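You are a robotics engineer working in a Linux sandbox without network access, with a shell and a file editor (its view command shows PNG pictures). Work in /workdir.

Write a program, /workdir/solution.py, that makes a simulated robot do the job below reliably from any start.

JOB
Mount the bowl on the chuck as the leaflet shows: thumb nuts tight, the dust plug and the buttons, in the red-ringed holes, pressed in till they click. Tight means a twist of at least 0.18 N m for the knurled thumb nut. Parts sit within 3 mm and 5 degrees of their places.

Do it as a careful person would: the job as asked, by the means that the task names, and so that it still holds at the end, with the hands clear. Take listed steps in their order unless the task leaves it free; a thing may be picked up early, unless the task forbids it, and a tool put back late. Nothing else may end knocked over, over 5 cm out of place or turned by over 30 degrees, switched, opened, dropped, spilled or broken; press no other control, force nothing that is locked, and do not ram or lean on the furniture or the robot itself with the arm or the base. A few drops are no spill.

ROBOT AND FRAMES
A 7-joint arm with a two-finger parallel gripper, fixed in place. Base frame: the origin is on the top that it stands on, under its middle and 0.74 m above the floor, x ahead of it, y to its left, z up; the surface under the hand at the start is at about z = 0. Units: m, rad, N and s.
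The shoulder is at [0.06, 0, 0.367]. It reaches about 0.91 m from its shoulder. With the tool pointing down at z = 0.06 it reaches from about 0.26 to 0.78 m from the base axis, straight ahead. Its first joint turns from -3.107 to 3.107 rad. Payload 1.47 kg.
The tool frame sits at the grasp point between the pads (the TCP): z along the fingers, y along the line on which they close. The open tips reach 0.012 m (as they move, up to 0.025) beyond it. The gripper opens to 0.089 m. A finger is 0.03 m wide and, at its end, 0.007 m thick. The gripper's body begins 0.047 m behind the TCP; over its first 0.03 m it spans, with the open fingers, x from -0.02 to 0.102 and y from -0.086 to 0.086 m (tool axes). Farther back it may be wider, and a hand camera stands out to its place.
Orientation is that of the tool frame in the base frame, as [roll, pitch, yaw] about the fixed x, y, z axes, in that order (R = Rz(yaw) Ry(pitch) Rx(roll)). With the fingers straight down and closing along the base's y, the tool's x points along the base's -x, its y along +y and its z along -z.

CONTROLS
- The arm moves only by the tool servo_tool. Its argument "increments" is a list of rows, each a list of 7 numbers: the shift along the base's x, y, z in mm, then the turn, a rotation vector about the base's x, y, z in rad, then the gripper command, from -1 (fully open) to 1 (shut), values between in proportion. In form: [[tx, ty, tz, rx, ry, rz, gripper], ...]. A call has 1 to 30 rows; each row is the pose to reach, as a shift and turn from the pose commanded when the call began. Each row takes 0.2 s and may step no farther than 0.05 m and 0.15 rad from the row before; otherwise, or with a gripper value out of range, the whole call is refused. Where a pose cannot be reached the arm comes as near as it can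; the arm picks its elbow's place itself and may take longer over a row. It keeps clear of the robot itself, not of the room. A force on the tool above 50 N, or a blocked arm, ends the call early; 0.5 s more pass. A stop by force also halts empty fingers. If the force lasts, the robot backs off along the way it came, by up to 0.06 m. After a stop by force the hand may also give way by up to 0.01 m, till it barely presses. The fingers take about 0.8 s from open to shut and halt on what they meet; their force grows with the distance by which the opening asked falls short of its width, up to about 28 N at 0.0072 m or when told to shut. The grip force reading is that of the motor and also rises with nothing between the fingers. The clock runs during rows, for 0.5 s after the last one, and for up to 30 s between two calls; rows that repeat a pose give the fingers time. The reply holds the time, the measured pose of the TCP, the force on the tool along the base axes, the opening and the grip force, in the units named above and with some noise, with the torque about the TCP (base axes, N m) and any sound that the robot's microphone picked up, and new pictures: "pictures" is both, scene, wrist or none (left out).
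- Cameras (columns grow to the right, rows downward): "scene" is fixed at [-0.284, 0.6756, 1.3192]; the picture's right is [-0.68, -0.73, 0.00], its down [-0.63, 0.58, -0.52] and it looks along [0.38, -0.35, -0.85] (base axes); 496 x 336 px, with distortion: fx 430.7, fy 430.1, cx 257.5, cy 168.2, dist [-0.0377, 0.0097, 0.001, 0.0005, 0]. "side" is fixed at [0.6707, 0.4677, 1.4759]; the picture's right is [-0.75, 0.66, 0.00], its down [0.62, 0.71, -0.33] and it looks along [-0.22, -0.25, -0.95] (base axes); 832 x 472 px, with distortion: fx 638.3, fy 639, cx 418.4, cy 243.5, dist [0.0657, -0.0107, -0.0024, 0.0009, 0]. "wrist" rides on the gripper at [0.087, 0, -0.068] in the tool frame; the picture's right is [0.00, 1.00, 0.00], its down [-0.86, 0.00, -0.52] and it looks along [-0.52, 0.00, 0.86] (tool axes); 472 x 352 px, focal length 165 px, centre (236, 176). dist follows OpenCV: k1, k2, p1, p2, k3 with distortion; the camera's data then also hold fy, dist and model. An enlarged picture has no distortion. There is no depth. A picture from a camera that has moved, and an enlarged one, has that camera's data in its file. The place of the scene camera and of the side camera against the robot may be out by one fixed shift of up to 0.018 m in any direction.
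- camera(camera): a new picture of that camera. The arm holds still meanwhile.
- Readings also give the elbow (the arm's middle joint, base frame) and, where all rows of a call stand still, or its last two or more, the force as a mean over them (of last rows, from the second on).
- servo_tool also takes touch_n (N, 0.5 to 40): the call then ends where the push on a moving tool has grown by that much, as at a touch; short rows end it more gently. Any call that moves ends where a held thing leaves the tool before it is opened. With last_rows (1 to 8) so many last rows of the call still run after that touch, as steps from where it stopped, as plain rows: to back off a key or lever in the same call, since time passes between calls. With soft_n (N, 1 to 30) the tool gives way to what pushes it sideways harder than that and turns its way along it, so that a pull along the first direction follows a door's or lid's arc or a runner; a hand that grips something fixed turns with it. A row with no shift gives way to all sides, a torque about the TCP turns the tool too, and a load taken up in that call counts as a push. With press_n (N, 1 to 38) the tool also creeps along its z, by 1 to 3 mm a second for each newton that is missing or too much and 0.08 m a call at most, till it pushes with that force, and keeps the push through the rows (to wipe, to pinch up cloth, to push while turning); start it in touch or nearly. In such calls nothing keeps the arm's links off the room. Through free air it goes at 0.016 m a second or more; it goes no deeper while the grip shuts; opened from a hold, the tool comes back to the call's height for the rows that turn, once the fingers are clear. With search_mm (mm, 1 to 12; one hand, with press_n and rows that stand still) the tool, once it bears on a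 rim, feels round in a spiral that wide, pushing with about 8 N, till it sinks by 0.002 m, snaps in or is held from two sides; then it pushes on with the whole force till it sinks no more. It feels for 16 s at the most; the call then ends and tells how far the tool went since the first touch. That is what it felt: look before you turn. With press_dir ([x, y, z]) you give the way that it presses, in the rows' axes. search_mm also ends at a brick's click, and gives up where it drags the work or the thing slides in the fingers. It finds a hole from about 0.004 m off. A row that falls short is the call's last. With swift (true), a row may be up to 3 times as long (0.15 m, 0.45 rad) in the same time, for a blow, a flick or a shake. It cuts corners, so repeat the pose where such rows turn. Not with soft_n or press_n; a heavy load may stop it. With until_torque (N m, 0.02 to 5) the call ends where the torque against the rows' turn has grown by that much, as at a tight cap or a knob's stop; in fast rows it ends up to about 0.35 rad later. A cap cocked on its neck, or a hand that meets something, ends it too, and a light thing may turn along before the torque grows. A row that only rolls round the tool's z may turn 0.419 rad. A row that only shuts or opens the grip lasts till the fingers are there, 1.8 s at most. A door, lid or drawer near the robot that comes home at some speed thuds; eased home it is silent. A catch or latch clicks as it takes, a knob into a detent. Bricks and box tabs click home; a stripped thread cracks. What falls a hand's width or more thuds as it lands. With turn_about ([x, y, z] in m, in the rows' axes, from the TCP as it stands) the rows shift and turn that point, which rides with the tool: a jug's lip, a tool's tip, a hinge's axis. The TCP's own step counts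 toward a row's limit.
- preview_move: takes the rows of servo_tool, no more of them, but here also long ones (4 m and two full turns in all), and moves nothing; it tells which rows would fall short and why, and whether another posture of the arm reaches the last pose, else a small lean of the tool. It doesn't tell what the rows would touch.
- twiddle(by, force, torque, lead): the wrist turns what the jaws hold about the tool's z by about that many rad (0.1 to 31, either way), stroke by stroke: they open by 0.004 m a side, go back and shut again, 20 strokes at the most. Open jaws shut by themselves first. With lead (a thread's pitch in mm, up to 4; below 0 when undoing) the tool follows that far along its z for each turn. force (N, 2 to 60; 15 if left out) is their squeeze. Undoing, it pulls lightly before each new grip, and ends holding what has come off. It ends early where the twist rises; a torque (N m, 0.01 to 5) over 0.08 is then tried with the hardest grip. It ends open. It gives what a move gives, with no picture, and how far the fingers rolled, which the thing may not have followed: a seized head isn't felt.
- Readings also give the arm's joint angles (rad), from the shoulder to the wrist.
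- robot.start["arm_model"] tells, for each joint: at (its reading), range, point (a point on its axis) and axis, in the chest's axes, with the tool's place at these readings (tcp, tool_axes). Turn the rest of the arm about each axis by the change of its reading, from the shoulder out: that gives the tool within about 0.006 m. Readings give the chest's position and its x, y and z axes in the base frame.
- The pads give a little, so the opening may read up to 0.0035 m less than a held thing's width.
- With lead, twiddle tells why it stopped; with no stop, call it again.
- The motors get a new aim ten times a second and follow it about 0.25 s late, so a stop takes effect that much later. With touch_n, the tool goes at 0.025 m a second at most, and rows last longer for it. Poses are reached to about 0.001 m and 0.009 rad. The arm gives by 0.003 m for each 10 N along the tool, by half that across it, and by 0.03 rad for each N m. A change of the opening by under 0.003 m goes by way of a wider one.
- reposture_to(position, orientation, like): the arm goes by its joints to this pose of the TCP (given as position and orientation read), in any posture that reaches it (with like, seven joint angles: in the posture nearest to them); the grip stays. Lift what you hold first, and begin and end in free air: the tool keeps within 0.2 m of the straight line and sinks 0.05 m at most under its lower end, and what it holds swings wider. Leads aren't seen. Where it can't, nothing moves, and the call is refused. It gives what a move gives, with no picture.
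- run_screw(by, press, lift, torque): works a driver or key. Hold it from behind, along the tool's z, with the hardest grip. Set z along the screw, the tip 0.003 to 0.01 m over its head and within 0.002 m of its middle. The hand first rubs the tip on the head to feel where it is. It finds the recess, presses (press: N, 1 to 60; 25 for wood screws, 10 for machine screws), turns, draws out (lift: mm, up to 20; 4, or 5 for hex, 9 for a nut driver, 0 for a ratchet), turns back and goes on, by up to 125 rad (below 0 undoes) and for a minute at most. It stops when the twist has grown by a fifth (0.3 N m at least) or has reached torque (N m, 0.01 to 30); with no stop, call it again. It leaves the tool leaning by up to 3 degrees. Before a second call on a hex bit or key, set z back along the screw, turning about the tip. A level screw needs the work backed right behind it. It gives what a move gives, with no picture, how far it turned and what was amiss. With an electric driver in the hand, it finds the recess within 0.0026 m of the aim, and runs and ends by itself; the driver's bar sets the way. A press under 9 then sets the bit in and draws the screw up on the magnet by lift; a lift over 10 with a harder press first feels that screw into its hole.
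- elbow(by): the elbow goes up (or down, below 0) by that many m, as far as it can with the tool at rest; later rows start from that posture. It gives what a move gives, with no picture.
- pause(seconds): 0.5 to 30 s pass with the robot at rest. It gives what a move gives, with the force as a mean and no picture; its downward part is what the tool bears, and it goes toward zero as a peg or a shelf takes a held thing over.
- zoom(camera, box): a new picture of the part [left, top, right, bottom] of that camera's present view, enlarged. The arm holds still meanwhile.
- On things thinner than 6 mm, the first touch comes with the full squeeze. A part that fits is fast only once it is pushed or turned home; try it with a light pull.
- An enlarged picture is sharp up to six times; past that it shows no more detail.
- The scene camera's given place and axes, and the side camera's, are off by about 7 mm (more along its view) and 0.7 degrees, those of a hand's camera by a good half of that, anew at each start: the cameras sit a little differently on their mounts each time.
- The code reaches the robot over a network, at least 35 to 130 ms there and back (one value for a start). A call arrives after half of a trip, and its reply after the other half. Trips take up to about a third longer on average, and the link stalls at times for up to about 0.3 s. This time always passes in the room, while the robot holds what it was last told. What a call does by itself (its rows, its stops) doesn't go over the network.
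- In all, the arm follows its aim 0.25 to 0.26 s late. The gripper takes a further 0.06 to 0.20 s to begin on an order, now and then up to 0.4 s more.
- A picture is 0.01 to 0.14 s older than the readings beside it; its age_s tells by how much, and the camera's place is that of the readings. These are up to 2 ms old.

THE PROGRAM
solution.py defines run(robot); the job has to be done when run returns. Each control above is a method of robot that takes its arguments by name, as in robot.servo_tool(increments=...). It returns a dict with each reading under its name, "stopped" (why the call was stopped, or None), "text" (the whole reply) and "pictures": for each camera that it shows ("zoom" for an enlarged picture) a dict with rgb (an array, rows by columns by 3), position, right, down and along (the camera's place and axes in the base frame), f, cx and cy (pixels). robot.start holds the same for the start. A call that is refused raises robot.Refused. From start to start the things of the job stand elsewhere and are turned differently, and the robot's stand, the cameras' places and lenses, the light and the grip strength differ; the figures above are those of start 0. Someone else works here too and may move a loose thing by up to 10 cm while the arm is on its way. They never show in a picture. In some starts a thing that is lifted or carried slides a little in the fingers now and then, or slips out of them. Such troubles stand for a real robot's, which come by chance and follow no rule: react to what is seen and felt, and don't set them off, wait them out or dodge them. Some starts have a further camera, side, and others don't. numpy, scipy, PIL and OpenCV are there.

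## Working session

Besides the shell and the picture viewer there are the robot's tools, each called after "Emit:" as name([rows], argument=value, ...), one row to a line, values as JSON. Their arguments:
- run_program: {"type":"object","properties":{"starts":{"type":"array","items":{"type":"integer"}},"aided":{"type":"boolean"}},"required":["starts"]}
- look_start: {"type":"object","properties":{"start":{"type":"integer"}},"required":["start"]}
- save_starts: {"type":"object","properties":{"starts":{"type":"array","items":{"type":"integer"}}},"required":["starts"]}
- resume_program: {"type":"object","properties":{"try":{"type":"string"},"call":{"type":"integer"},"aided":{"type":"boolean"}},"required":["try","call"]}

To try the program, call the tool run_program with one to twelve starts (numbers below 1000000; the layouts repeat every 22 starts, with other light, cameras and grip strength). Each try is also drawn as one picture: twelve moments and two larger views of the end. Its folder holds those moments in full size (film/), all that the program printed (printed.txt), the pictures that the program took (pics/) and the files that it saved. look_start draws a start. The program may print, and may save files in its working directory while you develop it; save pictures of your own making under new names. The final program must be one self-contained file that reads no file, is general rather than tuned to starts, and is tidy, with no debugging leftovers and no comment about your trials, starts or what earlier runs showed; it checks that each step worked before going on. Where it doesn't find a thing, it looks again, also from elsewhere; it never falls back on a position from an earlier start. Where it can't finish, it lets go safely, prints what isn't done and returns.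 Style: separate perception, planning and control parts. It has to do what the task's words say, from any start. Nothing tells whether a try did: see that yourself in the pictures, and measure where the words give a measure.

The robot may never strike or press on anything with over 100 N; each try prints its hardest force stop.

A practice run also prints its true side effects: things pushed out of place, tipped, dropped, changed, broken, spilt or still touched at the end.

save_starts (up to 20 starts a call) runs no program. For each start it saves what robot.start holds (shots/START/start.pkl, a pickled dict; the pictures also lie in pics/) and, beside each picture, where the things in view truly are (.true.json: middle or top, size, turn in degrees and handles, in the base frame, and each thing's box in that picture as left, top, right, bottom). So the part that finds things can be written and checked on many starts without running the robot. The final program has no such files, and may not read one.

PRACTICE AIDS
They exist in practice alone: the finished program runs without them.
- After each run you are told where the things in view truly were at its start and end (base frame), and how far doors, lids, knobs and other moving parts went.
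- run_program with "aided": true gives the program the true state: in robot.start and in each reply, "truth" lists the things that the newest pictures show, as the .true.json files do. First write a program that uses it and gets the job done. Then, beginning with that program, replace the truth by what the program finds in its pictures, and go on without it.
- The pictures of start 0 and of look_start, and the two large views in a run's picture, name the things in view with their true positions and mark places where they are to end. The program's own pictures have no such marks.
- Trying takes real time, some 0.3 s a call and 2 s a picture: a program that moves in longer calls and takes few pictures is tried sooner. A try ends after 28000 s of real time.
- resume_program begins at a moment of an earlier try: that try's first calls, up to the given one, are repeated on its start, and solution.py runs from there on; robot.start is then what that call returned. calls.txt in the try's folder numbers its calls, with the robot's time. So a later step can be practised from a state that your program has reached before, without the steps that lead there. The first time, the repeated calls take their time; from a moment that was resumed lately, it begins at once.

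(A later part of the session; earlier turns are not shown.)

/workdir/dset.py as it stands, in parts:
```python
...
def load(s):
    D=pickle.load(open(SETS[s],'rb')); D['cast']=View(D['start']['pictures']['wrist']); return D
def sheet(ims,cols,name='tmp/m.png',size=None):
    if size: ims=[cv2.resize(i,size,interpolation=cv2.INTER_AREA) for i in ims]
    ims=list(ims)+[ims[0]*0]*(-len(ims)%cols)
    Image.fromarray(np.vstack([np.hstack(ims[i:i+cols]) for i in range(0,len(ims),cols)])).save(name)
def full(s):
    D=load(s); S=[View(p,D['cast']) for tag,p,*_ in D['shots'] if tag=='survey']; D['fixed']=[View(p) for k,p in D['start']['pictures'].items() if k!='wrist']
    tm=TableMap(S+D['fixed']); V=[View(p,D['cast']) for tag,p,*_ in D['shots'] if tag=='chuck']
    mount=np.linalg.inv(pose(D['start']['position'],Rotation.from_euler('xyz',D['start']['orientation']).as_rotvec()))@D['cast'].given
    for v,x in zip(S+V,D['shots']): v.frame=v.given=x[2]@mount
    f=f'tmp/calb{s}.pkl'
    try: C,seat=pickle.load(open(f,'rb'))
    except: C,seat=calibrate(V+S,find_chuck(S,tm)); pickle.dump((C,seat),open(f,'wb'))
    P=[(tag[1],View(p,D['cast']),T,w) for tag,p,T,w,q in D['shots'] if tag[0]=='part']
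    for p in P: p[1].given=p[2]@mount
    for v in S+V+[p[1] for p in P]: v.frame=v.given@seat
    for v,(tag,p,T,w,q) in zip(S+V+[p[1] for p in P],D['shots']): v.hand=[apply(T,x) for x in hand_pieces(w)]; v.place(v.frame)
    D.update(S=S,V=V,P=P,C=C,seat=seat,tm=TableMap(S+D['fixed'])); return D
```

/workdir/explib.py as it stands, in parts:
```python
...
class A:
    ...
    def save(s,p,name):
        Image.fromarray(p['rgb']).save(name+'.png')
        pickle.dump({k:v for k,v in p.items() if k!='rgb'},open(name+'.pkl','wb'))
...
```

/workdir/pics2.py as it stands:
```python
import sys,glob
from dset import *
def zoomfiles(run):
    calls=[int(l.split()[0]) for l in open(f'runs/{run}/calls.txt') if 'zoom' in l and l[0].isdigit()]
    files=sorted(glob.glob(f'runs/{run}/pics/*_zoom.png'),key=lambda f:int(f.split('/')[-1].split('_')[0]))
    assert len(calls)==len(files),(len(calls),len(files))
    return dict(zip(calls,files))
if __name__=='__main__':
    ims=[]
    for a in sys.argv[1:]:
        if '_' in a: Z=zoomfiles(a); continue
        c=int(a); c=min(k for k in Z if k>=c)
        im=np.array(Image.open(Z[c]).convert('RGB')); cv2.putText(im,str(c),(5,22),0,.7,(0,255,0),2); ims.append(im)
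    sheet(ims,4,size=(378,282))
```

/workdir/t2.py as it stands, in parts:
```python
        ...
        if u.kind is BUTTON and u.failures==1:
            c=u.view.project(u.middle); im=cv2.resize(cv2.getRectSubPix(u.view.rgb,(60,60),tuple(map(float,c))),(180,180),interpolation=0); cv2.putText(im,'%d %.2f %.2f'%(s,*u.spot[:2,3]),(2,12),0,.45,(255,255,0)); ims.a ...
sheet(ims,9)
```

View /workdir/tmp/m.png

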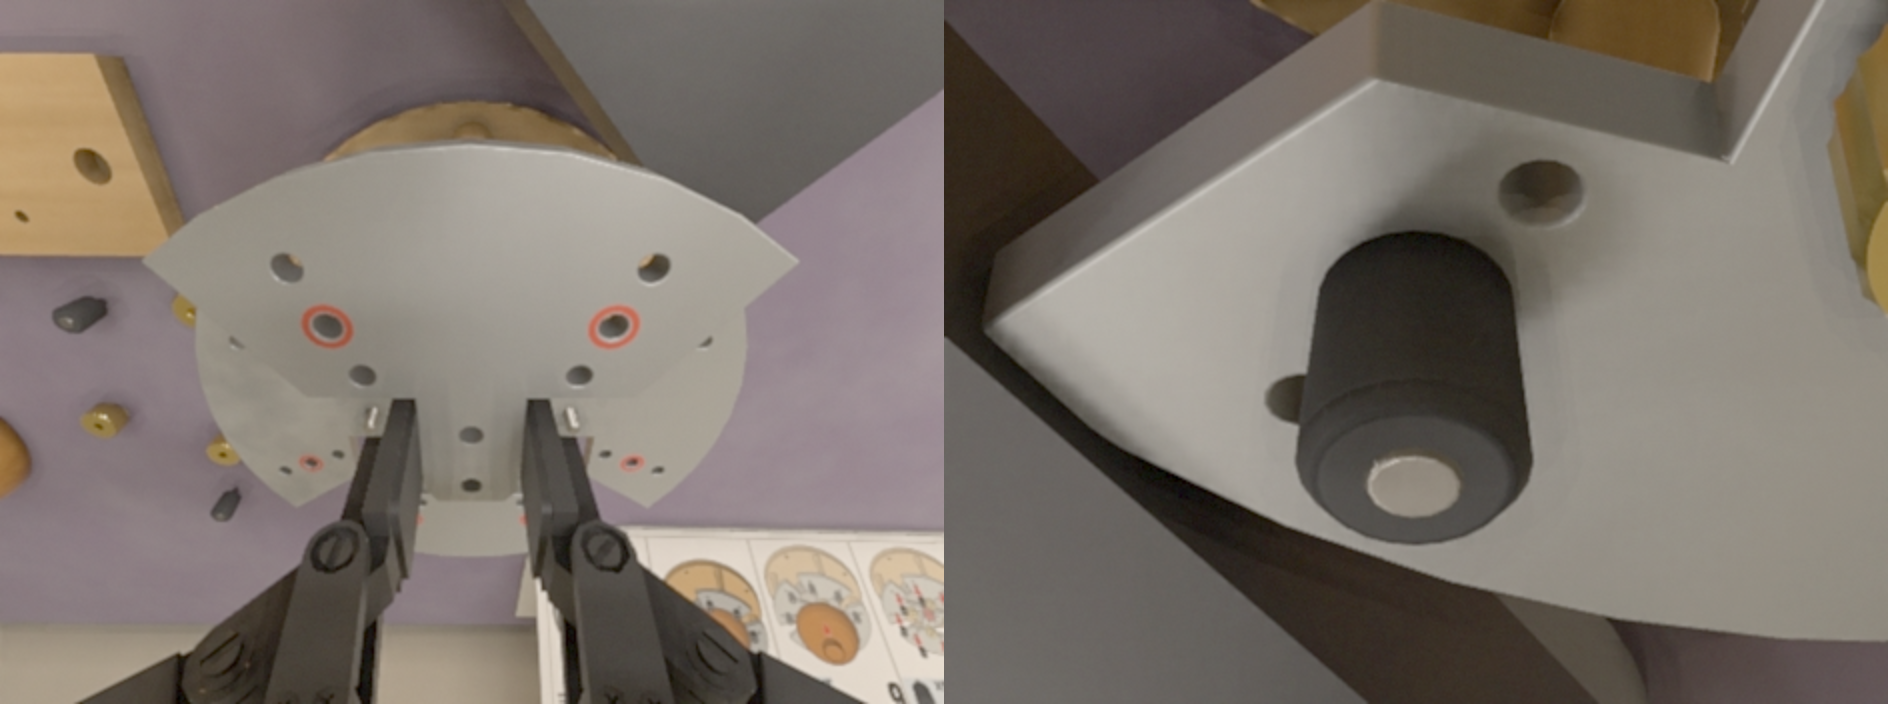

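```bash
cd /workdir; for r in 017_start12 027_start11 027_start12 032_start11 032_start12 033_start11 034_start11 035_start33 035_start34; do echo "$r: $(wc -l < runs/$r/calls.txt) $(head -c 400 runs/$r/printed.txt | tr '\n' '|') $(ls runs/$r | tr '\n' ' ')"; done; sed -n 316,332p runs/060_start144/calls.txt; grep -n "insert jaw" -B6 runs/035_start34/log.txt | tail -32 | cut -c1-260
```

```text
017_start12: 76 views 16 chuck [0.255 0.21  0.016] 0.8169137|leaflet 0.2862500548362732 0.6712499856948853 0.18738332390785217 0.459619402885437 45.0|dq [ 0.2165 -0.0626  0.0005  2.9934 -0.0003  0.2108 -1.4898] [ 0.108 -0.065  0.124  2.991  0.03   0.213 -1.506] None|dq [-0.5619  0.1289 -0.      2.6662 -0.0001  0.3465  2.4961] [-0.454  0.129 -0.103  2.667  0.044  0.346  2.464] None|38 shots 17 things| calls.txt data.pkl film film.png pics printed.txt solution.py 
027_start11: 367 [94] setback: the fingers could not get round the jaw jaw upright [0.1599 0.4144]|[366] STUCK a thumb nut does not get tight on its jaw ['thumb nut (1)', 'button (8)', 'bowl (1)']|calls 367 real 2727s cpu 40s| calls.txt data.pkl film film.png log.txt pics printed.txt solution.py 
027_start12: 962 [200] insert failed jaw|[204] insert failed jaw|[205] setback: the jaw does not go onto its seat jaw upright [-0.1481  0.2477]|[341] setback: the fingers did not close on the thumb nut as they should thumb nut upright [0.5195 0.0753]|[449] setback: the fingers could not get round the button button upright [0.1559 0.0163]|[600] not seen button|[618] setback: the fingers could not get round the butt calls.txt data.pkl film film.png log.txt pics printed.txt solution.py 
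032_start11: 734 [59] setback: the thumb nut is not in the fingers thumb nut upright [0.4113 0.1834]|[574] setback: the button is not where it was button upright [ 0.3632 -0.2078]|[679] not seen button|[708] not seen button|[733] done|calls 734 real 3784s cpu 96s| calls.txt data.pkl film film.png log.txt pics printed.txt solution.py 
032_start12: 872 [152] setback: the jaw cannot be brought over its seat jaw upright [0.0781 0.2777]|[703] not seen button|[731] not seen button|[757] not seen bowl|[760] not seen bowl|[762] not seen bowl|[764] not seen bowl|[764] setback: the bowl is not on its seat bowl upright [ 0.6583 -0.0271]|[871] STUCK no further bowl was found ['bowl (1)']|calls 872 real 3369s cpu 152s| calls.txt data.pkl film film.png log.txt pics printed.txt solution.py 
033_start11: 352 twiddle 0.2 0.1293|zero [-0.02, 0.0, 0.04] stroke [0.0, 0.02, 0.06, 0.08, 0.11, 0.06, 0.1, 0.06, 0.08, 0.05] lag -0.01190195421063595 [0.07, 0.06, 0.0, 0.03]|zero [-0.01, 0.0, 0.04] stroke [0.0, 0.11, 0.12, 0.13, 0.05, 0.08, 0.05, 0.15, 0.02, 0.12] lag -0.004949990867691039 [0.11, 0.02, 0.04, 0.02]|zero [0.0, 0.01, -0.02] stroke [0.15, 0.05, 0.03, 0.09, 0.1, 0.12, 0.09, 0.16, 0.1, 0.03] lag -0.004 calls.txt data.pkl film film.png log.txt printed.txt solution.py 
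034_start11: 264 [-0.0139  0.0215 -0.9997]|[-0.4319 -0.2018 -0.8791]|[array([0.3032, 0.1634]), array([0.3033, 0.261 ]), array([0.2057, 0.261 ]), array([0.2057, 0.1634])]|[7] done|calls 7 real 13s cpu 1s| calls.txt corner0.png corner1.png data.pkl film film.png log.txt pics printed.txt solution.py 
035_start33: 787 [59] setback: the fingers did not close on the thumb nut as they should thumb nut upright [0.4116 0.1837]|[184] setback: the jaw is not in the fingers jaw upright [-0.1264  0.4096]|[485] setback: the button is not where it was button upright [ 0.3664 -0.2066]|[532] setback: the button is not in the fingers button upright [ 0.5455 -0.1748]|[565] perched button 11 None|[786] done|calls 787 real 2931 calls.txt data.pkl film film.png log.txt pics printed.txt solution.py 
035_start34: 694 [693] done|calls 694 real 2523s cpu 110s| calls.txt data.pkl film film.png log.txt pics printed.txt solution.py 
316 504.0 s reposture_to
317 504.1 s preview_move
318 504.2 s zoom
319 506.1 s servo_tool
320 510.8 s servo_tool
321 514.0 s servo_tool
322 515.2 s servo_tool
323 517.2 s servo_tool
324 518.8 s reposture_to
325 520.0 s servo_tool
326 520.1 s zoom
327 522.3 s reposture_to
328 522.4 s zoom
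329 522.6 s zoom
330 527.2 s reposture_to
331 527.3 s zoom
332 527.4 s zoom
244-209 316s reposture_to [ 0.55 -0.23 -0.09  2.77  0.47  0.77  0.88] -> [0.2885, 0.1787, 0.1769] F [-0.4, -0.1, -2.7] M [0.0, 0.04, 0.03] w 29.9 g28  
245-   way: ends seated cost 1.4 tilt -0.36 open 16 goal [0.2885 0.1785 0.1193]
246-211 zoom [ 29.  16. 451. 331.] None
247-212 318s servo_tool (6, [0.0, 0.0, -27.5], 1.0, {'touch_n': 4}) -> [0.2884, 0.1784, 0.149] F [-0.1, -0.2, -2.3] M [0.06, 0.02, 0.0] w 29.9 g28  
248-213 321s servo_tool (30, [0.0, 0.0, -29.1], 1.0, {'touch_n': 3}) -> [0.288, 0.1785, 0.1378] F [-0.1, -0.1, -1.2] M [0.07, 0.06, -0.09] w 29.9 g28 stopped in row 15: the force on the tool changed by as much as was asked; t 
249-214 340s servo_tool (5, [0.0, 0.0, 0.0], 1.0, {'press_n': 12, 'press_dir': [0, 0, -1], 'search_mm': 4}) -> [0.2872, 0.1789, 0.118] F [-0.35, -0.28, 5.38] M [0.13, -0.09, 0.04] w 29.9 g28  {'the tool went since the first touch': [-0.0005, -0.0001, -0.0002]}
250:   insert jaw True calls 3 off [-1.3  0.4 -1.3]
--
279-236 374s reposture_to [ 0.82 -0.17 -0.    2.74  0.    0.58  0.04] -> [0.2841, 0.2409, 0.1722] F [-0.4, 0.3, -1.6] M [-0.06, 0.04, 0.01] w 30.4 g28  
280-   way: ends seated cost 0.5 tilt -0.00 open 16 goal [0.2837 0.241  0.1147]
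281-238 zoom [ 39.  24. 439. 323.] None
282-239 376s servo_tool (6, [0.0, 0.0, -27.5], 1.0, {'touch_n': 4}) -> [0.2828, 0.2417, 0.1451] F [-0.7, -0.5, -2.0] M [-0.03, 0.08, 0.03] w 30.4 g28  
283-240 382s servo_tool (30, [0.0, 0.0, -29.1], 1.0, {'touch_n': 3}) -> [0.2836, 0.2412, 0.1153] F [0.1, 1.2, -2.1] M [-0.08, 0.06, -0.02] w 30.4 g28  
284-241 384s servo_tool (5, [0.0, 0.0, -4.9], 1.0, {'touch_n': 3}) -> [0.284, 0.241, 0.115] F [-1.0, 2.8, -3.0] M [-0.02, 0.05, -0.03] w 30.4 g28 stopped in row 4: the force on the tool changed by as much as was asked; th 
285:   insert jaw True calls 3 off [ 0.3 -0.   0.3]
--
319-269 427s reposture_to [ 0.88 -0.31 -0.01  2.87  0.35  0.6   1.36] -> [0.2278, 0.2394, 0.1746] F [-0.9, 0.0, -1.7] M [-0.1, -0.06, 0.03] w 30.1 g28  
320-   way: ends seated cost 3.1 tilt -0.20 open 16 goal [0.2272 0.2392 0.1173]
321-271 zoom [ 92. 112. 386. 331.] None
322-272 429s servo_tool (6, [0.0, 0.0, -27.5], 1.0, {'touch_n': 4}) -> [0.227, 0.239, 0.1469] F [0.3, 0.5, -1.5] M [-0.1, -0.05, 0.0] w 30.1 g28  
323-273 436s servo_tool (30, [0.0, 0.0, -29.1], 1.0, {'touch_n': 3}) -> [0.2274, 0.2393, 0.118] F [-0.6, 0.4, -2.0] M [-0.05, -0.08, -0.01] w 30.1 g28  
324-274 437s servo_tool (5, [0.0, 0.0, -4.9], 1.0, {'touch_n': 3}) -> [0.2273, 0.2391, 0.1173] F [-0.7, -0.1, -2.5] M [-0.13, -0.03, -0.02] w 30.1 g28 stopped in row 3: the force on the tool changed by as much as was asked; th 
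325:   insert jaw True calls 3 off [ 0.1 -0.1  0. ]
--
353-296 472s reposture_to [ 1.13 -0.53 -0.38  3.   -0.31  0.66 -2.88] -> [0.225, 0.1825, 0.173] F [-0.1, -0.3, -0.7] M [0.07, -0.09, 0.02] w 30.0 g28  
354-   way: ends seated cost 1.7 tilt -0.00 open 16 goal [0.2248 0.1827 0.1155]
355-298 zoom [ 41.  26. 437. 322.] None
356-299 474s servo_tool (6, [0.0, 0.0, -27.5], 1.0, {'touch_n': 4}) -> [0.2255, 0.1832, 0.1449] F [0.0, 0.0, -1.3] M [0.09, -0.06, 0.02] w 30.0 g28  
357-300 479s servo_tool (30, [0.0, 0.0, -29.1], 1.0, {'touch_n': 3}) -> [0.2249, 0.1835, 0.1274] F [0.5, -0.2, -2.4] M [0.02, -0.05, 0.01] w 30.0 g28 stopped in row 20: the force on the tool changed by as much as was asked; t 
358-301 482s servo_tool (5, [0.0, 0.0, 0.0], 1.0, {'press_n': 12, 'press_dir': [0, 0, -1], 'search_mm': 4}) -> [0.2262, 0.1823, 0.118] F [0.16, -1.6, 5.1] M [0.04, -0.06, 0.02] w 30.0 g28 stopped in row 5: it sank and bears again, or is held from two sides; th
359:   insert jaw True calls 3 off [ 1.4 -0.4  2.5]
```

```bash
cd /workdir && python -c "
from PIL import Image; import numpy as np, cv2
ims=[np.array(Image.open(f'runs/034_start11/corner{i}.png').convert('RGB')) for i in (0,1)]
print([i.shape for i in ims])
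Image.fromarray(np.hstack([cv2.resize((255*(i/255.)**.6).astype(np.uint8),(944,704)) for i in ims])).save('tmp/m.png')"; sed -n '/^def main/,$p' runs/034_start11/solution.py | head -40 | cut -c1-200
```

```text
[(352, 472, 3), (352, 472, 3)]
def main(job): job.run()
def keep(tag, job, *more):
    DATA.append(dict(tag=tag, pic=CUR['pic'], tool=job.arm.tool.copy(), opening=job.arm.opening, cam=job.eye.mount @ job.eye.seat,
                     cast=job.eye.lens.cast, level=job.eye.lens.level, truth=CUR.get('truth'), call=N[0], more=more))
_slid = Handler.jaw_has_slid
def has_slid(self):
    k, before = self.hold.kind, self.hold.tool.copy(); r = _slid(self)
    keep('hand', self, k.name, before)
    if r:
        m, t = pose_gap(np.linalg.inv(before), np.linalg.inv(self.hold.tool)); log('   slid', k.name, np.round(m * 1e3, 1), 'pitch %.1f' % np.degrees(t[1]))
    return r
Handler.jaw_has_slid = has_slid
_sm = shows_mounted
def shows_mounted(view, seat):
    c = _sm(view, seat); keep('seat', CUR['job'], seat.kind.name, seat.frame)
    if not c: say('not seen', seat.kind.name)
    return c
_rr = red_rings
def red_rings(view, jaw, leeway):
    r = _rr(view, jaw, leeway)
    if leeway < .005: log('   rings', [None if x is None else np.round(1e3 * (apply(np.linalg.inv(jaw), x) - h)[:2], 1) for x, h in zip(r, RED_HOLES)]); keep('rings', CUR['job'], jaw)
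    return r
_pt = Job.press_top
def press_top(self, seat, force):
    e = _pt(self, seat, force); log('   top excess %.1f' % (e * 1e3), seat.kind.name, force); return e
Job.press_top = press_top
_ins = Job.insert
def insert(self, kind, goal):
    n = N[0]; ok = _ins(self, kind, goal); log('   insert', kind.name, ok, 'calls', N[0] - n, 'off', np.round(1e3 * (self.arm.tool - goal)[:3, 3], 1))
    if not ok: say('insert failed', kind.name)
    return ok
Job.insert = insert
_cu = Eye.close_up
def close_up(self, point, radius):
    v = _cu(self, point, radius); v.call = N[0]; v.rec = dict(pic=CUR['pic'], tool=self.arm.tool.copy(), opening=self.arm.opening, cam=self.mount @ self.seat, cast=self.lens.cast, level=self.lens.leve
Eye.close_up = close_up
_me = measure
def measure(views, guess, leeway, fine=True):
    t, m = _me(views, guess, leeway, fine)
    if fine:
```

View /workdir/tmp/m.png

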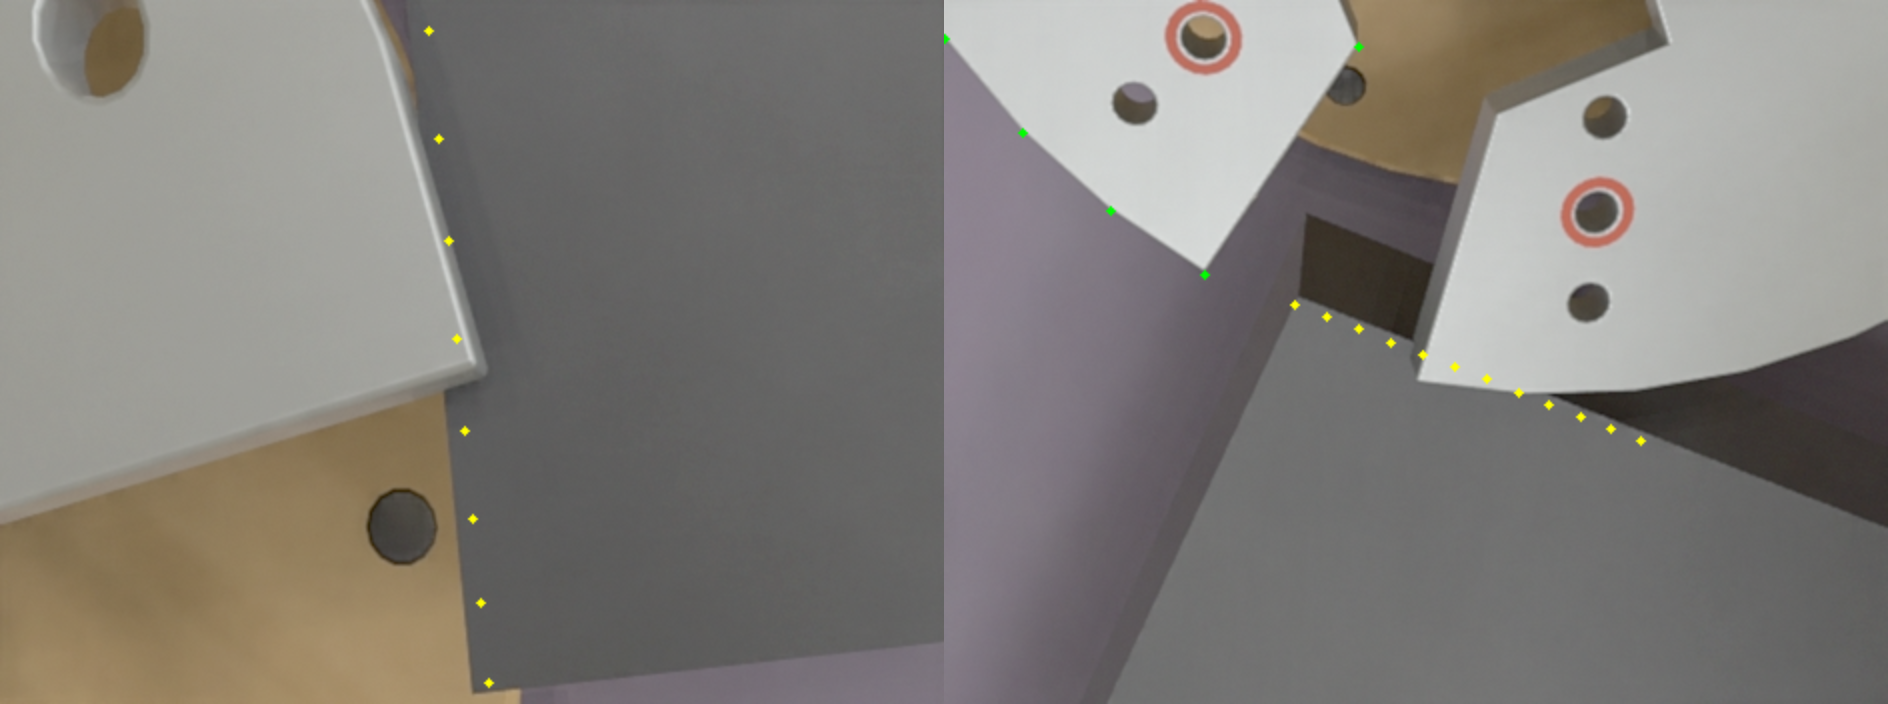

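```bash
cd /workdir && cat > t76.py <<'E'
import sys,re
for s in range(144,156):
    L=[l.split() for l in open(f'runs/060_start{s}/calls.txt')]
    code={'reposture_to':'r','zoom':'z','servo_tool':'s','preview_move':'p','twiddle':'T'}
    q=''.join(code.get(l[3],'?') for l in L)
    grasps=[m.start()+1 for m in re.finditer('pzsssss',q)]
    looks=[(m.start()+1,m.end()) for m in re.finditer('[rz]{22,}',q)]
    print(s,len(L),'grasps',len(grasps),'twiddles',q.count('T'),'long looks',looks)
E
python t76.py
```

```text
144 790 grasps 27 twiddles 17 long looks [(1, 51), (145, 169)]
145 981 grasps 36 twiddles 12 long looks [(1, 46), (117, 146)]
146 745 grasps 26 twiddles 14 long looks [(2, 44)]
147 744 grasps 25 twiddles 14 long looks [(2, 48), (110, 135)]
148 691 grasps 24 twiddles 12 long looks [(1, 56)]
149 702 grasps 23 twiddles 12 long looks [(1, 46), (71, 116)]
150 664 grasps 21 twiddles 12 long looks [(1, 59), (79, 101)]
151 711 grasps 24 twiddles 14 long looks [(2, 94)]
152 1273 grasps 29 twiddles 11 long looks [(1, 56), (108, 134), (168, 293), (313, 421), (441, 527), (780, 813), (845, 925)]
153 716 grasps 25 twiddles 12 long looks [(1, 46)]
154 727 grasps 24 twiddles 12 long looks [(1, 87)]
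155 915 grasps 33 twiddles 14 long looks [(2, 59)]
```

```bash
cd /workdir && cat > t77.py <<'E'
import sys,re,json
from dset import *
from pics2 import zoomfiles
s=sys.argv[1]
L=[l.split() for l in open(f'runs/060_start{s}/calls.txt')]
code={'reposture_to':'r','zoom':'z','servo_tool':'s','preview_move':'p','twiddle':'T'}
q=''.join(code.get(l[3],'?') for l in L)
Z=zoomfiles(f'060_start{s}'); out=[]
G=[m.start()+2 for m in re.finditer('pzs',q)]
for i,c in enumerate(G):
    if c not in Z: continue
    f=Z[c]; d=json.load(open(f.replace('.png','.json')))
    p,a=np.array(d['position']),np.array(d['along']); t=p+a*(0.015-p[2])/a[2]
    nxt=G[i+1] if i+1<len(G) else len(q)
    seq=q[c:nxt-2]
    if len(sys.argv)>2: print(c,np.round(t[:2],3),seq if len(seq)<60 else seq[:40]+'...%d'%len(seq))
    im=cv2.resize(np.array(Image.open(f).convert('RGB')),(200,150)); cv2.putText(im,str(c),(5,22),0,.6,(0,255,0),2); out.append(im)
sheet(out,8,size=(200,150))
E
python t77.py 152 v
```

```text
60 [ 0.257 -0.045] sssssrpssssssrrszzrzzrzzrzzsr
91 [ 0.241 -0.214] sssssrpssssssrrszzrzzrrzzrrzzrzzrzzrzzrz...66
159 [ 0.47  -0.015] ssssssrszrrzzrzzrzzrzzrzzrzzrzzrzzrzzrzz...136
297 [0.513 0.089] sssssrpssssssrszrrzzrrzzrzzrzzrzrrzzrzzr...126
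425 [ 0.504 -0.127] sssssrpssssssrszrrzzrzzrzzrzzrzrzzrzzrzz...123
550 [ 0.053 -0.268] sssssrpsssszsrpsssrszzrzzsrr
580 [0.144 0.201] ssssszrr
590 [ 0.188 -0.031] sssssrszrzzrzzsr
608 [0.398 0.111] ssssszr
617 [ 0.279 -0.037] sssssrszrzzrzzsr
635 [0.039 0.306] ssssszrpzr
647 [-0.011  0.462] srrszrzzrzzsr
662 [0.45  0.425] ssssszrpzr
674 [ 0.253 -0.031] sssssrszrrzzrzzsr
693 [-0.006  0.393] ssssszrr
703 [ 0.28  -0.022] sssssrszrzzrzzsrr
722 [ 0.427 -0.05 ] sssssrpssTsTsTsssrpsssrrszzrrzzsr
757 [ 0.406 -0.184] sssssrpssTsTsssrpsssrszzrzzrzzrzzrzrrzzrzzrzzrzzrzrzzrzzsr
817 [0.23 0.4 ] sssssrrrrpssTsTTsssrpsssrrszzrzzrrzzrrzz...110
929 [0.351 0.322] sssssrpssTTsTsssrpsssrszrzrzrzrzzrzzsr
969 [ 0.274 -0.21 ] sssssrpssssszsrpsssrrszzrzzsr
1000 [ 0.321 -0.264] sssssrrpssssszsrpsssrrszzrzzsrr
1033 [ 0.323 -0.241] sssssrrpsssssszsrpsssrrszzrrzzsrr
1068 [ 0.101 -0.268] sssssrpssssszsrrpsssrrszzrzzsrr
1101 [ 0.298 -0.341] sssssrrrpssssssrrrszzrzzsr
1129 [ 0.341 -0.423] sssssrrrrpssssszsrpsssrrszzrzzsr
1163 [ 0.119 -0.44 ] sssssrrrrpsssssszsrpsssrrszzrzzsrr
1199 [ 0.129 -0.426] sssssrpsssssszsrpsssrszzrzzsr
1230 [ 0.001 -0.436] sssssrpssssszsrpsssrszzrzzsr
1260 [ 0.47  -0.295] sssssrpssss
```

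View /workdir/tmp/m.png

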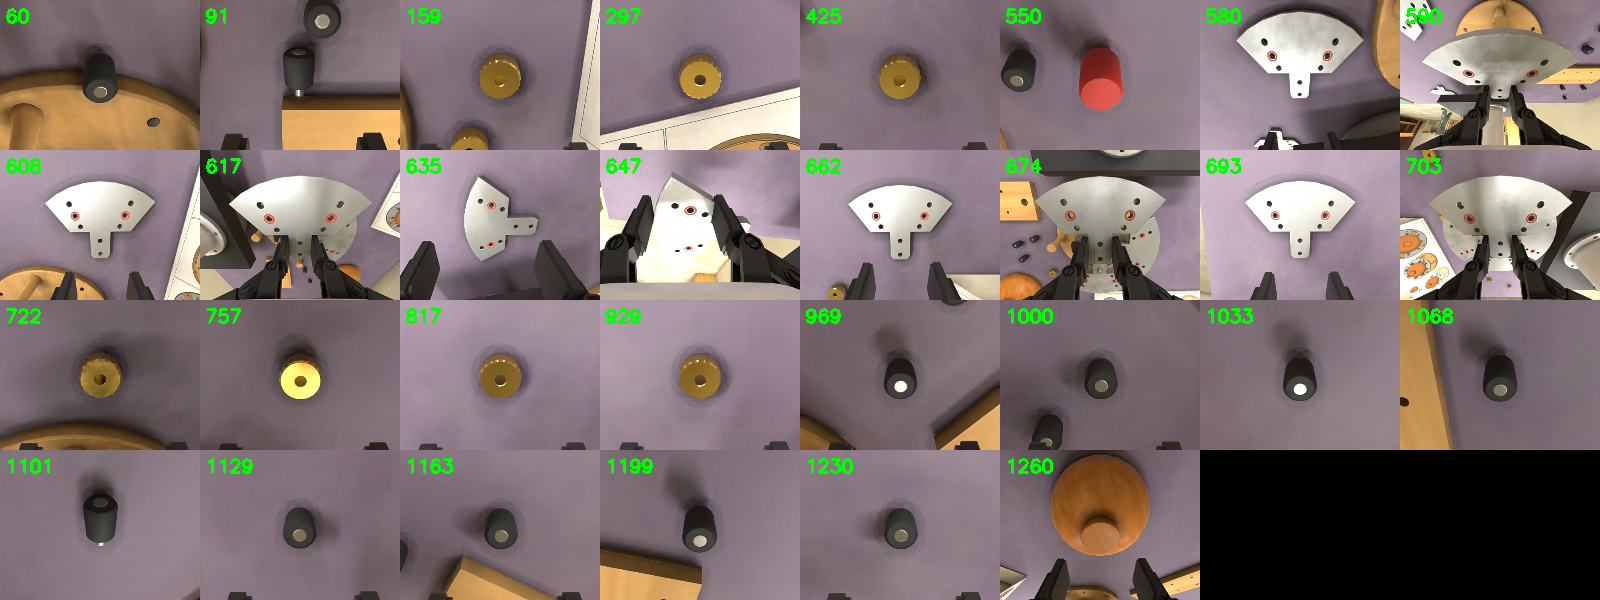

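```bash
cd /workdir && cat > t78.py <<'E'
import sys,re,json
from dset import *
from pics2 import zoomfiles
run=sys.argv[1]; lo,hi=int(sys.argv[2]),int(sys.argv[3])
Z=zoomfiles(run); out=[]
for c,f in Z.items():
    if not lo<=c<=hi: continue
    d=json.load(open(f.replace('.png','.json')))
    p,a=np.array(d['position']),np.array(d['along']); t=p+a*(0.015-p[2])/a[2]
    im=cv2.resize(np.array(Image.open(f).convert('RGB')),(160,120)); cv2.putText(im,'%d %.2f %.2f'%(c,t[0],t[1]),(3,14),0,.45,(0,255,0),1); out.append(im)
print(len(out)); sheet(out,10,size=(160,120))
E
python t78.py 060_start152 150 297
```

```text
85
```

View /workdir/tmp/m.png

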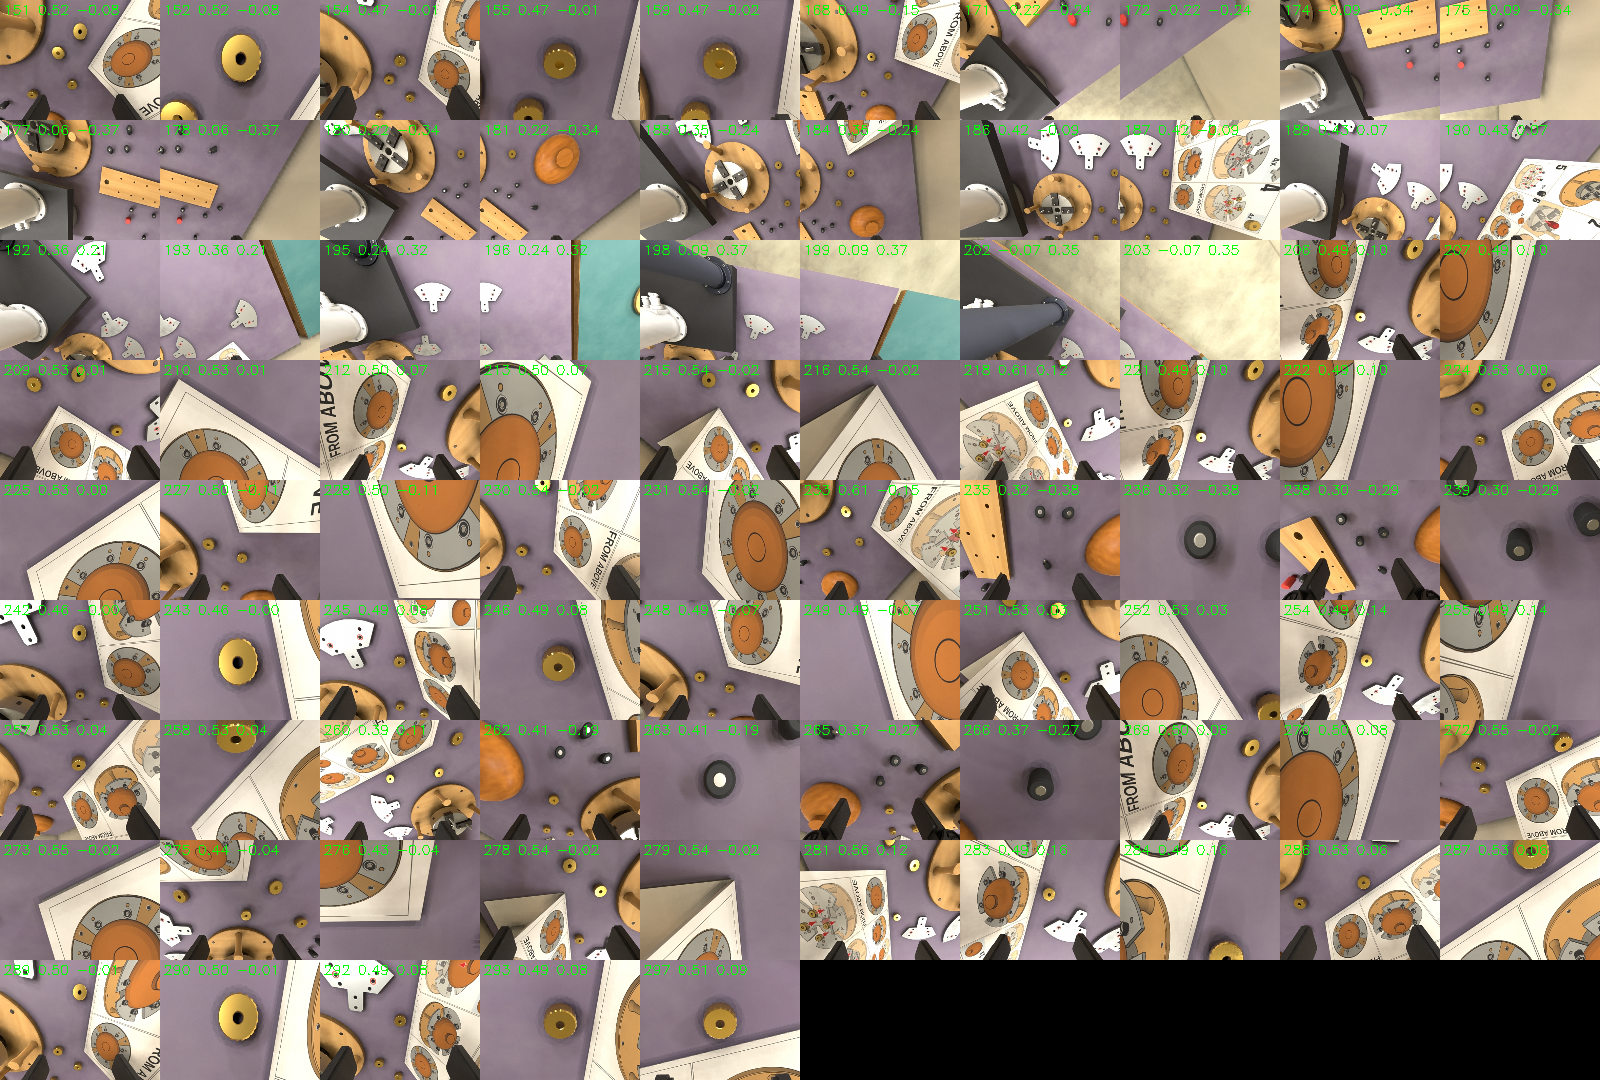

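```bash
cd /workdir && cat src/b_view.py; cat dset.py | head -60; cat pics2.py
```

```text
# =============================================================================
# Perception: pictures, the table, the chuck and the loose parts
# =============================================================================

PURPLE = np.array([0.13, 0.09])  # log(red / green) and log(blue / green) of the table in white light
GLARE = 212                      # pixel value from which on a colour is washed out


class View:
    """One picture with its camera, and its colours as they would be in white light.

    `like` is an earlier view by the same camera, which tells its colour cast and brightness.
    Pixel coordinates count from the picture's corner, not from the first pixel's middle."""

    def __init__(self, picture, like=None):
        rgb = np.asarray(picture["rgb"], np.uint8)
        self.focal = np.array([picture["f"], picture.get("fy", picture["f"])], float)
        self.centre = np.array([picture["cx"], picture["cy"]], float)
        if picture.get("dist") is not None:
            lens = np.diag([*self.focal, 1])
            lens[:2, 2] = self.centre - 0.5
            rgb = cv2.undistort(rgb, lens, np.array(picture["dist"], float))
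        axes = np.array([picture["right"], picture["down"], picture["along"]], float).T
        self.given = pose(picture["position"], Rotation.from_matrix(axes).as_rotvec())
        self.frame = self.given
        self.rgb = rgb
        self.size = np.array(rgb.shape[1::-1])
        logs = np.log(cv2.GaussianBlur(rgb.astype(np.float32), (0, 0), 1.0) + 4)
        tint, light = logs[..., [0, 2]] - logs[..., 1:2], logs.mean(2)
        if like is None:
            purple = (tint.sum(2) > 0.14) & (np.abs(tint - PURPLE).max(2) < 0.2) & (light > 3.6)
            self.cast, self.level = np.median(tint[purple], 0) - PURPLE if purple.any() else np.zeros(2), 4.4
        else:
            self.cast, self.level = like.cast, like.level
        red, blue = np.moveaxis(tint - self.cast.astype(np.float32), -1, 0)
        purplish = red + 0.5 * blue > 0.085
        self.table = purplish & (blue > -0.1) & (red > 0.05) & (red < 0.36)
        if self.table.mean() > 0.1:
            self.level = np.median(light[self.table])
        self.light = light - self.level
        self.lit_table = self.table & (self.light > -0.8)
        grey = ~purplish & (blue > -0.27) & (red > -0.12)
        yellow, brass = (blue < -0.33) & (red < 0.3 - 0.6 * blue), red < -0.36 * blue
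        self.surfaces = {
            "black": grey & (self.light < -0.28),
            "steel": grey & (self.light > -0.28),
            "red": (red > 0.5) & ~yellow,
            "brass": yellow & brass | (rgb[..., :2].min(2) > GLARE),
            "wood": yellow & ~brass & (red < 0.4),
            "cherry": yellow & ~brass & (red > 0.37),
        }
        self.red = red
        self.unmistakable = {"black": self.light < np.where(grey, -0.55, -1.1), "brass": yellow & brass,
                             "red": self.surfaces["red"]}
        self.hand = []
        self.behind_hand = self.hidden = np.zeros(light.shape, bool)

    def place(self, frame):
        """Sets the camera's pose, and masks the pixels that the hand or the robot's stand may cover."""
        self.frame = frame
        self.behind_hand = self.silhouette(self.hand)
        self.hidden = self.behind_hand | self.silhouette([solid.outline() for solid in STAND])
        return self

    def likeness(self, surface):
        """How much each pixel looks like the surface, from 0 to 1, be it as that looks in the shade."""
        shaded = {"brass": self.surfaces["wood"] | self.surfaces["cherry"],
                  "steel": self.surfaces["black"] & (self.light > -1.0)}
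        return np.maximum(self.surfaces[surface], 0.8 * shaded.get(surface, False))

    @property
    def position(self):
        return self.frame[:3, 3]

    def project(self, points, frame=None):
        frame = self.frame if frame is None else frame
        local = (np.asarray(points, float) - frame[:3, 3]) @ frame[:3, :3]
        return self.centre + self.focal * local[..., :2] / np.maximum(local[..., 2:], 1e-3)

    def rays(self, pixels):
        flat = (np.asarray(pixels, float) - self.centre) / self.focal
        return flat @ self.frame[:3, :2].T + self.frame[:3, 2]

    def on_level(self, pixels, height):
        """Where the pixels' rays meet the level plane at this height."""
        rays = self.rays(pixels)
        return self.position + rays * (height - self.position[2]) / np.minimum(rays[..., 2:], -1e-6)

    def sight(self, points):
        """The directions in which the camera sees the points."""
        return (points - self.position) / np.linalg.norm(points - self.position, axis=-1, keepdims=True)

    def depth(self, points):
        return (points - self.position) @ self.frame[:3, 2]

    def pixel_size(self, point):
        """The width of a pixel at this point."""
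        return self.depth(point) / self.focal[0]

    def shows(self, point, border=0.0):
        pixel = self.project(point)
        return self.depth(point) > 0.02 and (pixel > border).all() and (pixel < self.size - border).all()

    def silhouette(self, pieces):
        """The mask of pixels that these convex sets of points cover."""
        outlines = [self.project(piece[self.depth(piece) > 0.015]) - 0.5 for piece in pieces]
        return fill(self.table.shape, outlines) > 0.5

    def sample(self, image, points, outside=0.0):
        """The image's values where a two-dimensional array of points shows."""
        pixels = np.clip(self.project(points) - 0.5, -1e4, 1e4).astype(np.float32)
        return cv2.remap(image.astype(np.float32), pixels, None, cv2.INTER_LINEAR, borderValue=outside)


def fill(shape, outlines):
    """A picture that is 1 within the convex hulls of the given sets of pixels, else 0."""
    canvas = np.zeros(shape, np.uint8)
    for outline in outlines:
        if len(outline) > 2:
            hull = cv2.convexHull(np.round(np.clip(outline, -2e4, 2e4) * 16).astype(np.int32))
            cv2.fillConvexPoly(canvas, hull, 1, cv2.LINE_8, 4)
    return canvas.astype(np.float32)


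def peak_offset(scores, row, column):
    """The fraction of a cell, as (columns, rows), by which the scores' true peak lies off this cell."""
    around = np.pad(scores, 1, "reflect")[row:row + 3, column:column + 3]
    return np.array([(a - c) / (2 * (a - 2 * b + c) - 1e-9) for a, b, c in (around[1], around[:, 1])])


def level_grid(frame, half, step):
    """A square array of points in the frame's xy plane; rows follow y, columns x."""
    ticks = np.arange(-round(half / step), round(half / step) + 1) * step
    x, y = np.meshgrid(ticks, ticks)
    return apply(frame, np.stack([x, y, np.zeros_like(x)], -1))


def blobs(mask, least=1):
    """The connected parts of a mask that have at least so many pixels."""
    count, labels, stats, _ = cv2.connectedComponentsWithStats(mask.astype(np.uint8))
    return [labels == label for label in range(1, count) if stats[label, cv2.CC_STAT_AREA] >= least]


def opened(mask, size):
    kernel = cv2.getStructuringElement(cv2.MORPH_ELLIPSE, (size, size))
    return cv2.morphologyEx(mask.astype(np.uint8), cv2.MORPH_OPEN, kernel) > 0


def widened(mask, pixels):
    return cv2.dilate(mask.astype(np.uint8), np.ones((2 * pixels + 1, 2 * pixels + 1))) > 0


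class TableMap:
    """Where the pictures have shown the bare table top, and the outline that this gives."""

    STEP = 0.005

    def __init__(self, views):
        self.points = level_grid(shift(0.2, 0), 1.0, self.STEP)
        self.bare = np.zeros(self.points.shape[:2], bool)
        for view in views:
            self.note(view)
        patches = self.points[np.any(blobs(self.bare, 400), 0)][:, :2].astype(np.float32)
        self.outline = cv2.boxPoints(cv2.minAreaRect(patches)).astype(float)

    def note(self, view):
        self.bare |= opened(view.sample(view.table, self.points) > 0.5, 5)

    def edges(self):
        """The outline's sides as (outward normal, offset)."""
        sides = []
        for first, second in zip(self.outline, np.roll(self.outline, 1, 0)):
            normal = (first + second) / 2 - self.outline.mean(0)
            normal /= np.linalg.norm(normal)
            sides.append((normal, normal @ first))
        return sides

    def walls(self):
        """The sides that must not be crossed: all but the one at which the robot stands."""
        return sorted(self.edges(), key=lambda side: side[1] - side[0] @ ARM_FOOT)[1:]

    def inside(self, points):
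        """How far within the outline the points lie."""
        return np.min([offset - np.asarray(points)[..., :2] @ normal for normal, offset in self.edges()], 0)
import pickle,time,glob,sys
from PIL import Image
exec(''.join(open(f).read() for f in sorted(glob.glob('src/[abc]_*.py'))))
np.set_printoptions(precision=4,suppress=True,linewidth=170)
SETS={int(f.split('start')[1].split('/')[0]):f for f in glob.glob('runs/01[678]_start*/data.pkl')}
def load(s):
    D=pickle.load(open(SETS[s],'rb')); D['cast']=View(D['start']['pictures']['wrist']); return D
def sheet(ims,cols,name='tmp/m.png',size=None):
    if size: ims=[cv2.resize(i,size,interpolation=cv2.INTER_AREA) for i in ims]
    ims=list(ims)+[ims[0]*0]*(-len(ims)%cols)
    Image.fromarray(np.vstack([np.hstack(ims[i:i+cols]) for i in range(0,len(ims),cols)])).save(name)
def full(s):
    D=load(s); S=[View(p,D['cast']) for tag,p,*_ in D['shots'] if tag=='survey']; D['fixed']=[View(p) for k,p in D['start']['pictures'].items() if k!='wrist']
    tm=TableMap(S+D['fixed']); V=[View(p,D['cast']) for tag,p,*_ in D['shots'] if tag=='chuck']
    mount=np.linalg.inv(pose(D['start']['position'],Rotation.from_euler('xyz',D['start']['orientation']).as_rotvec()))@D['cast'].given
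    for v,x in zip(S+V,D['shots']): v.frame=v.given=x[2]@mount
    f=f'tmp/calb{s}.pkl'
    try: C,seat=pickle.load(open(f,'rb'))
    except: C,seat=calibrate(V+S,find_chuck(S,tm)); pickle.dump((C,seat),open(f,'wb'))
    P=[(tag[1],View(p,D['cast']),T,w) for tag,p,T,w,q in D['shots'] if tag[0]=='part']
    for p in P: p[1].given=p[2]@mount
    for v in S+V+[p[1] for p in P]: v.frame=v.given@seat
    for v,(tag,p,T,w,q) in zip(S+V+[p[1] for p in P],D['shots']): v.hand=[apply(T,x) for x in hand_pieces(w)]; v.place(v.frame)
    D.update(S=S,V=V,P=P,C=C,seat=seat,tm=TableMap(S+D['fixed'])); return D
import sys,glob
from dset import *
def zoomfiles(run):
    calls=[int(l.split()[0]) for l in open(f'runs/{run}/calls.txt') if 'zoom' in l and l[0].isdigit()]
    files=sorted(glob.glob(f'runs/{run}/pics/*_zoom.png'),key=lambda f:int(f.split('/')[-1].split('_')[0]))
    assert len(calls)==len(files),(len(calls),len(files))
    return dict(zip(calls,files))
if __name__=='__main__':
    ims=[]
    for a in sys.argv[1:]:
        if '_' in a: Z=zoomfiles(a); continue
        c=int(a); c=min(k for k in Z if k>=c)
        im=np.array(Image.open(Z[c]).convert('RGB')); cv2.putText(im,str(c),(5,22),0,.7,(0,255,0),2); ims.append(im)
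    sheet(ims,4,size=(378,282))
```

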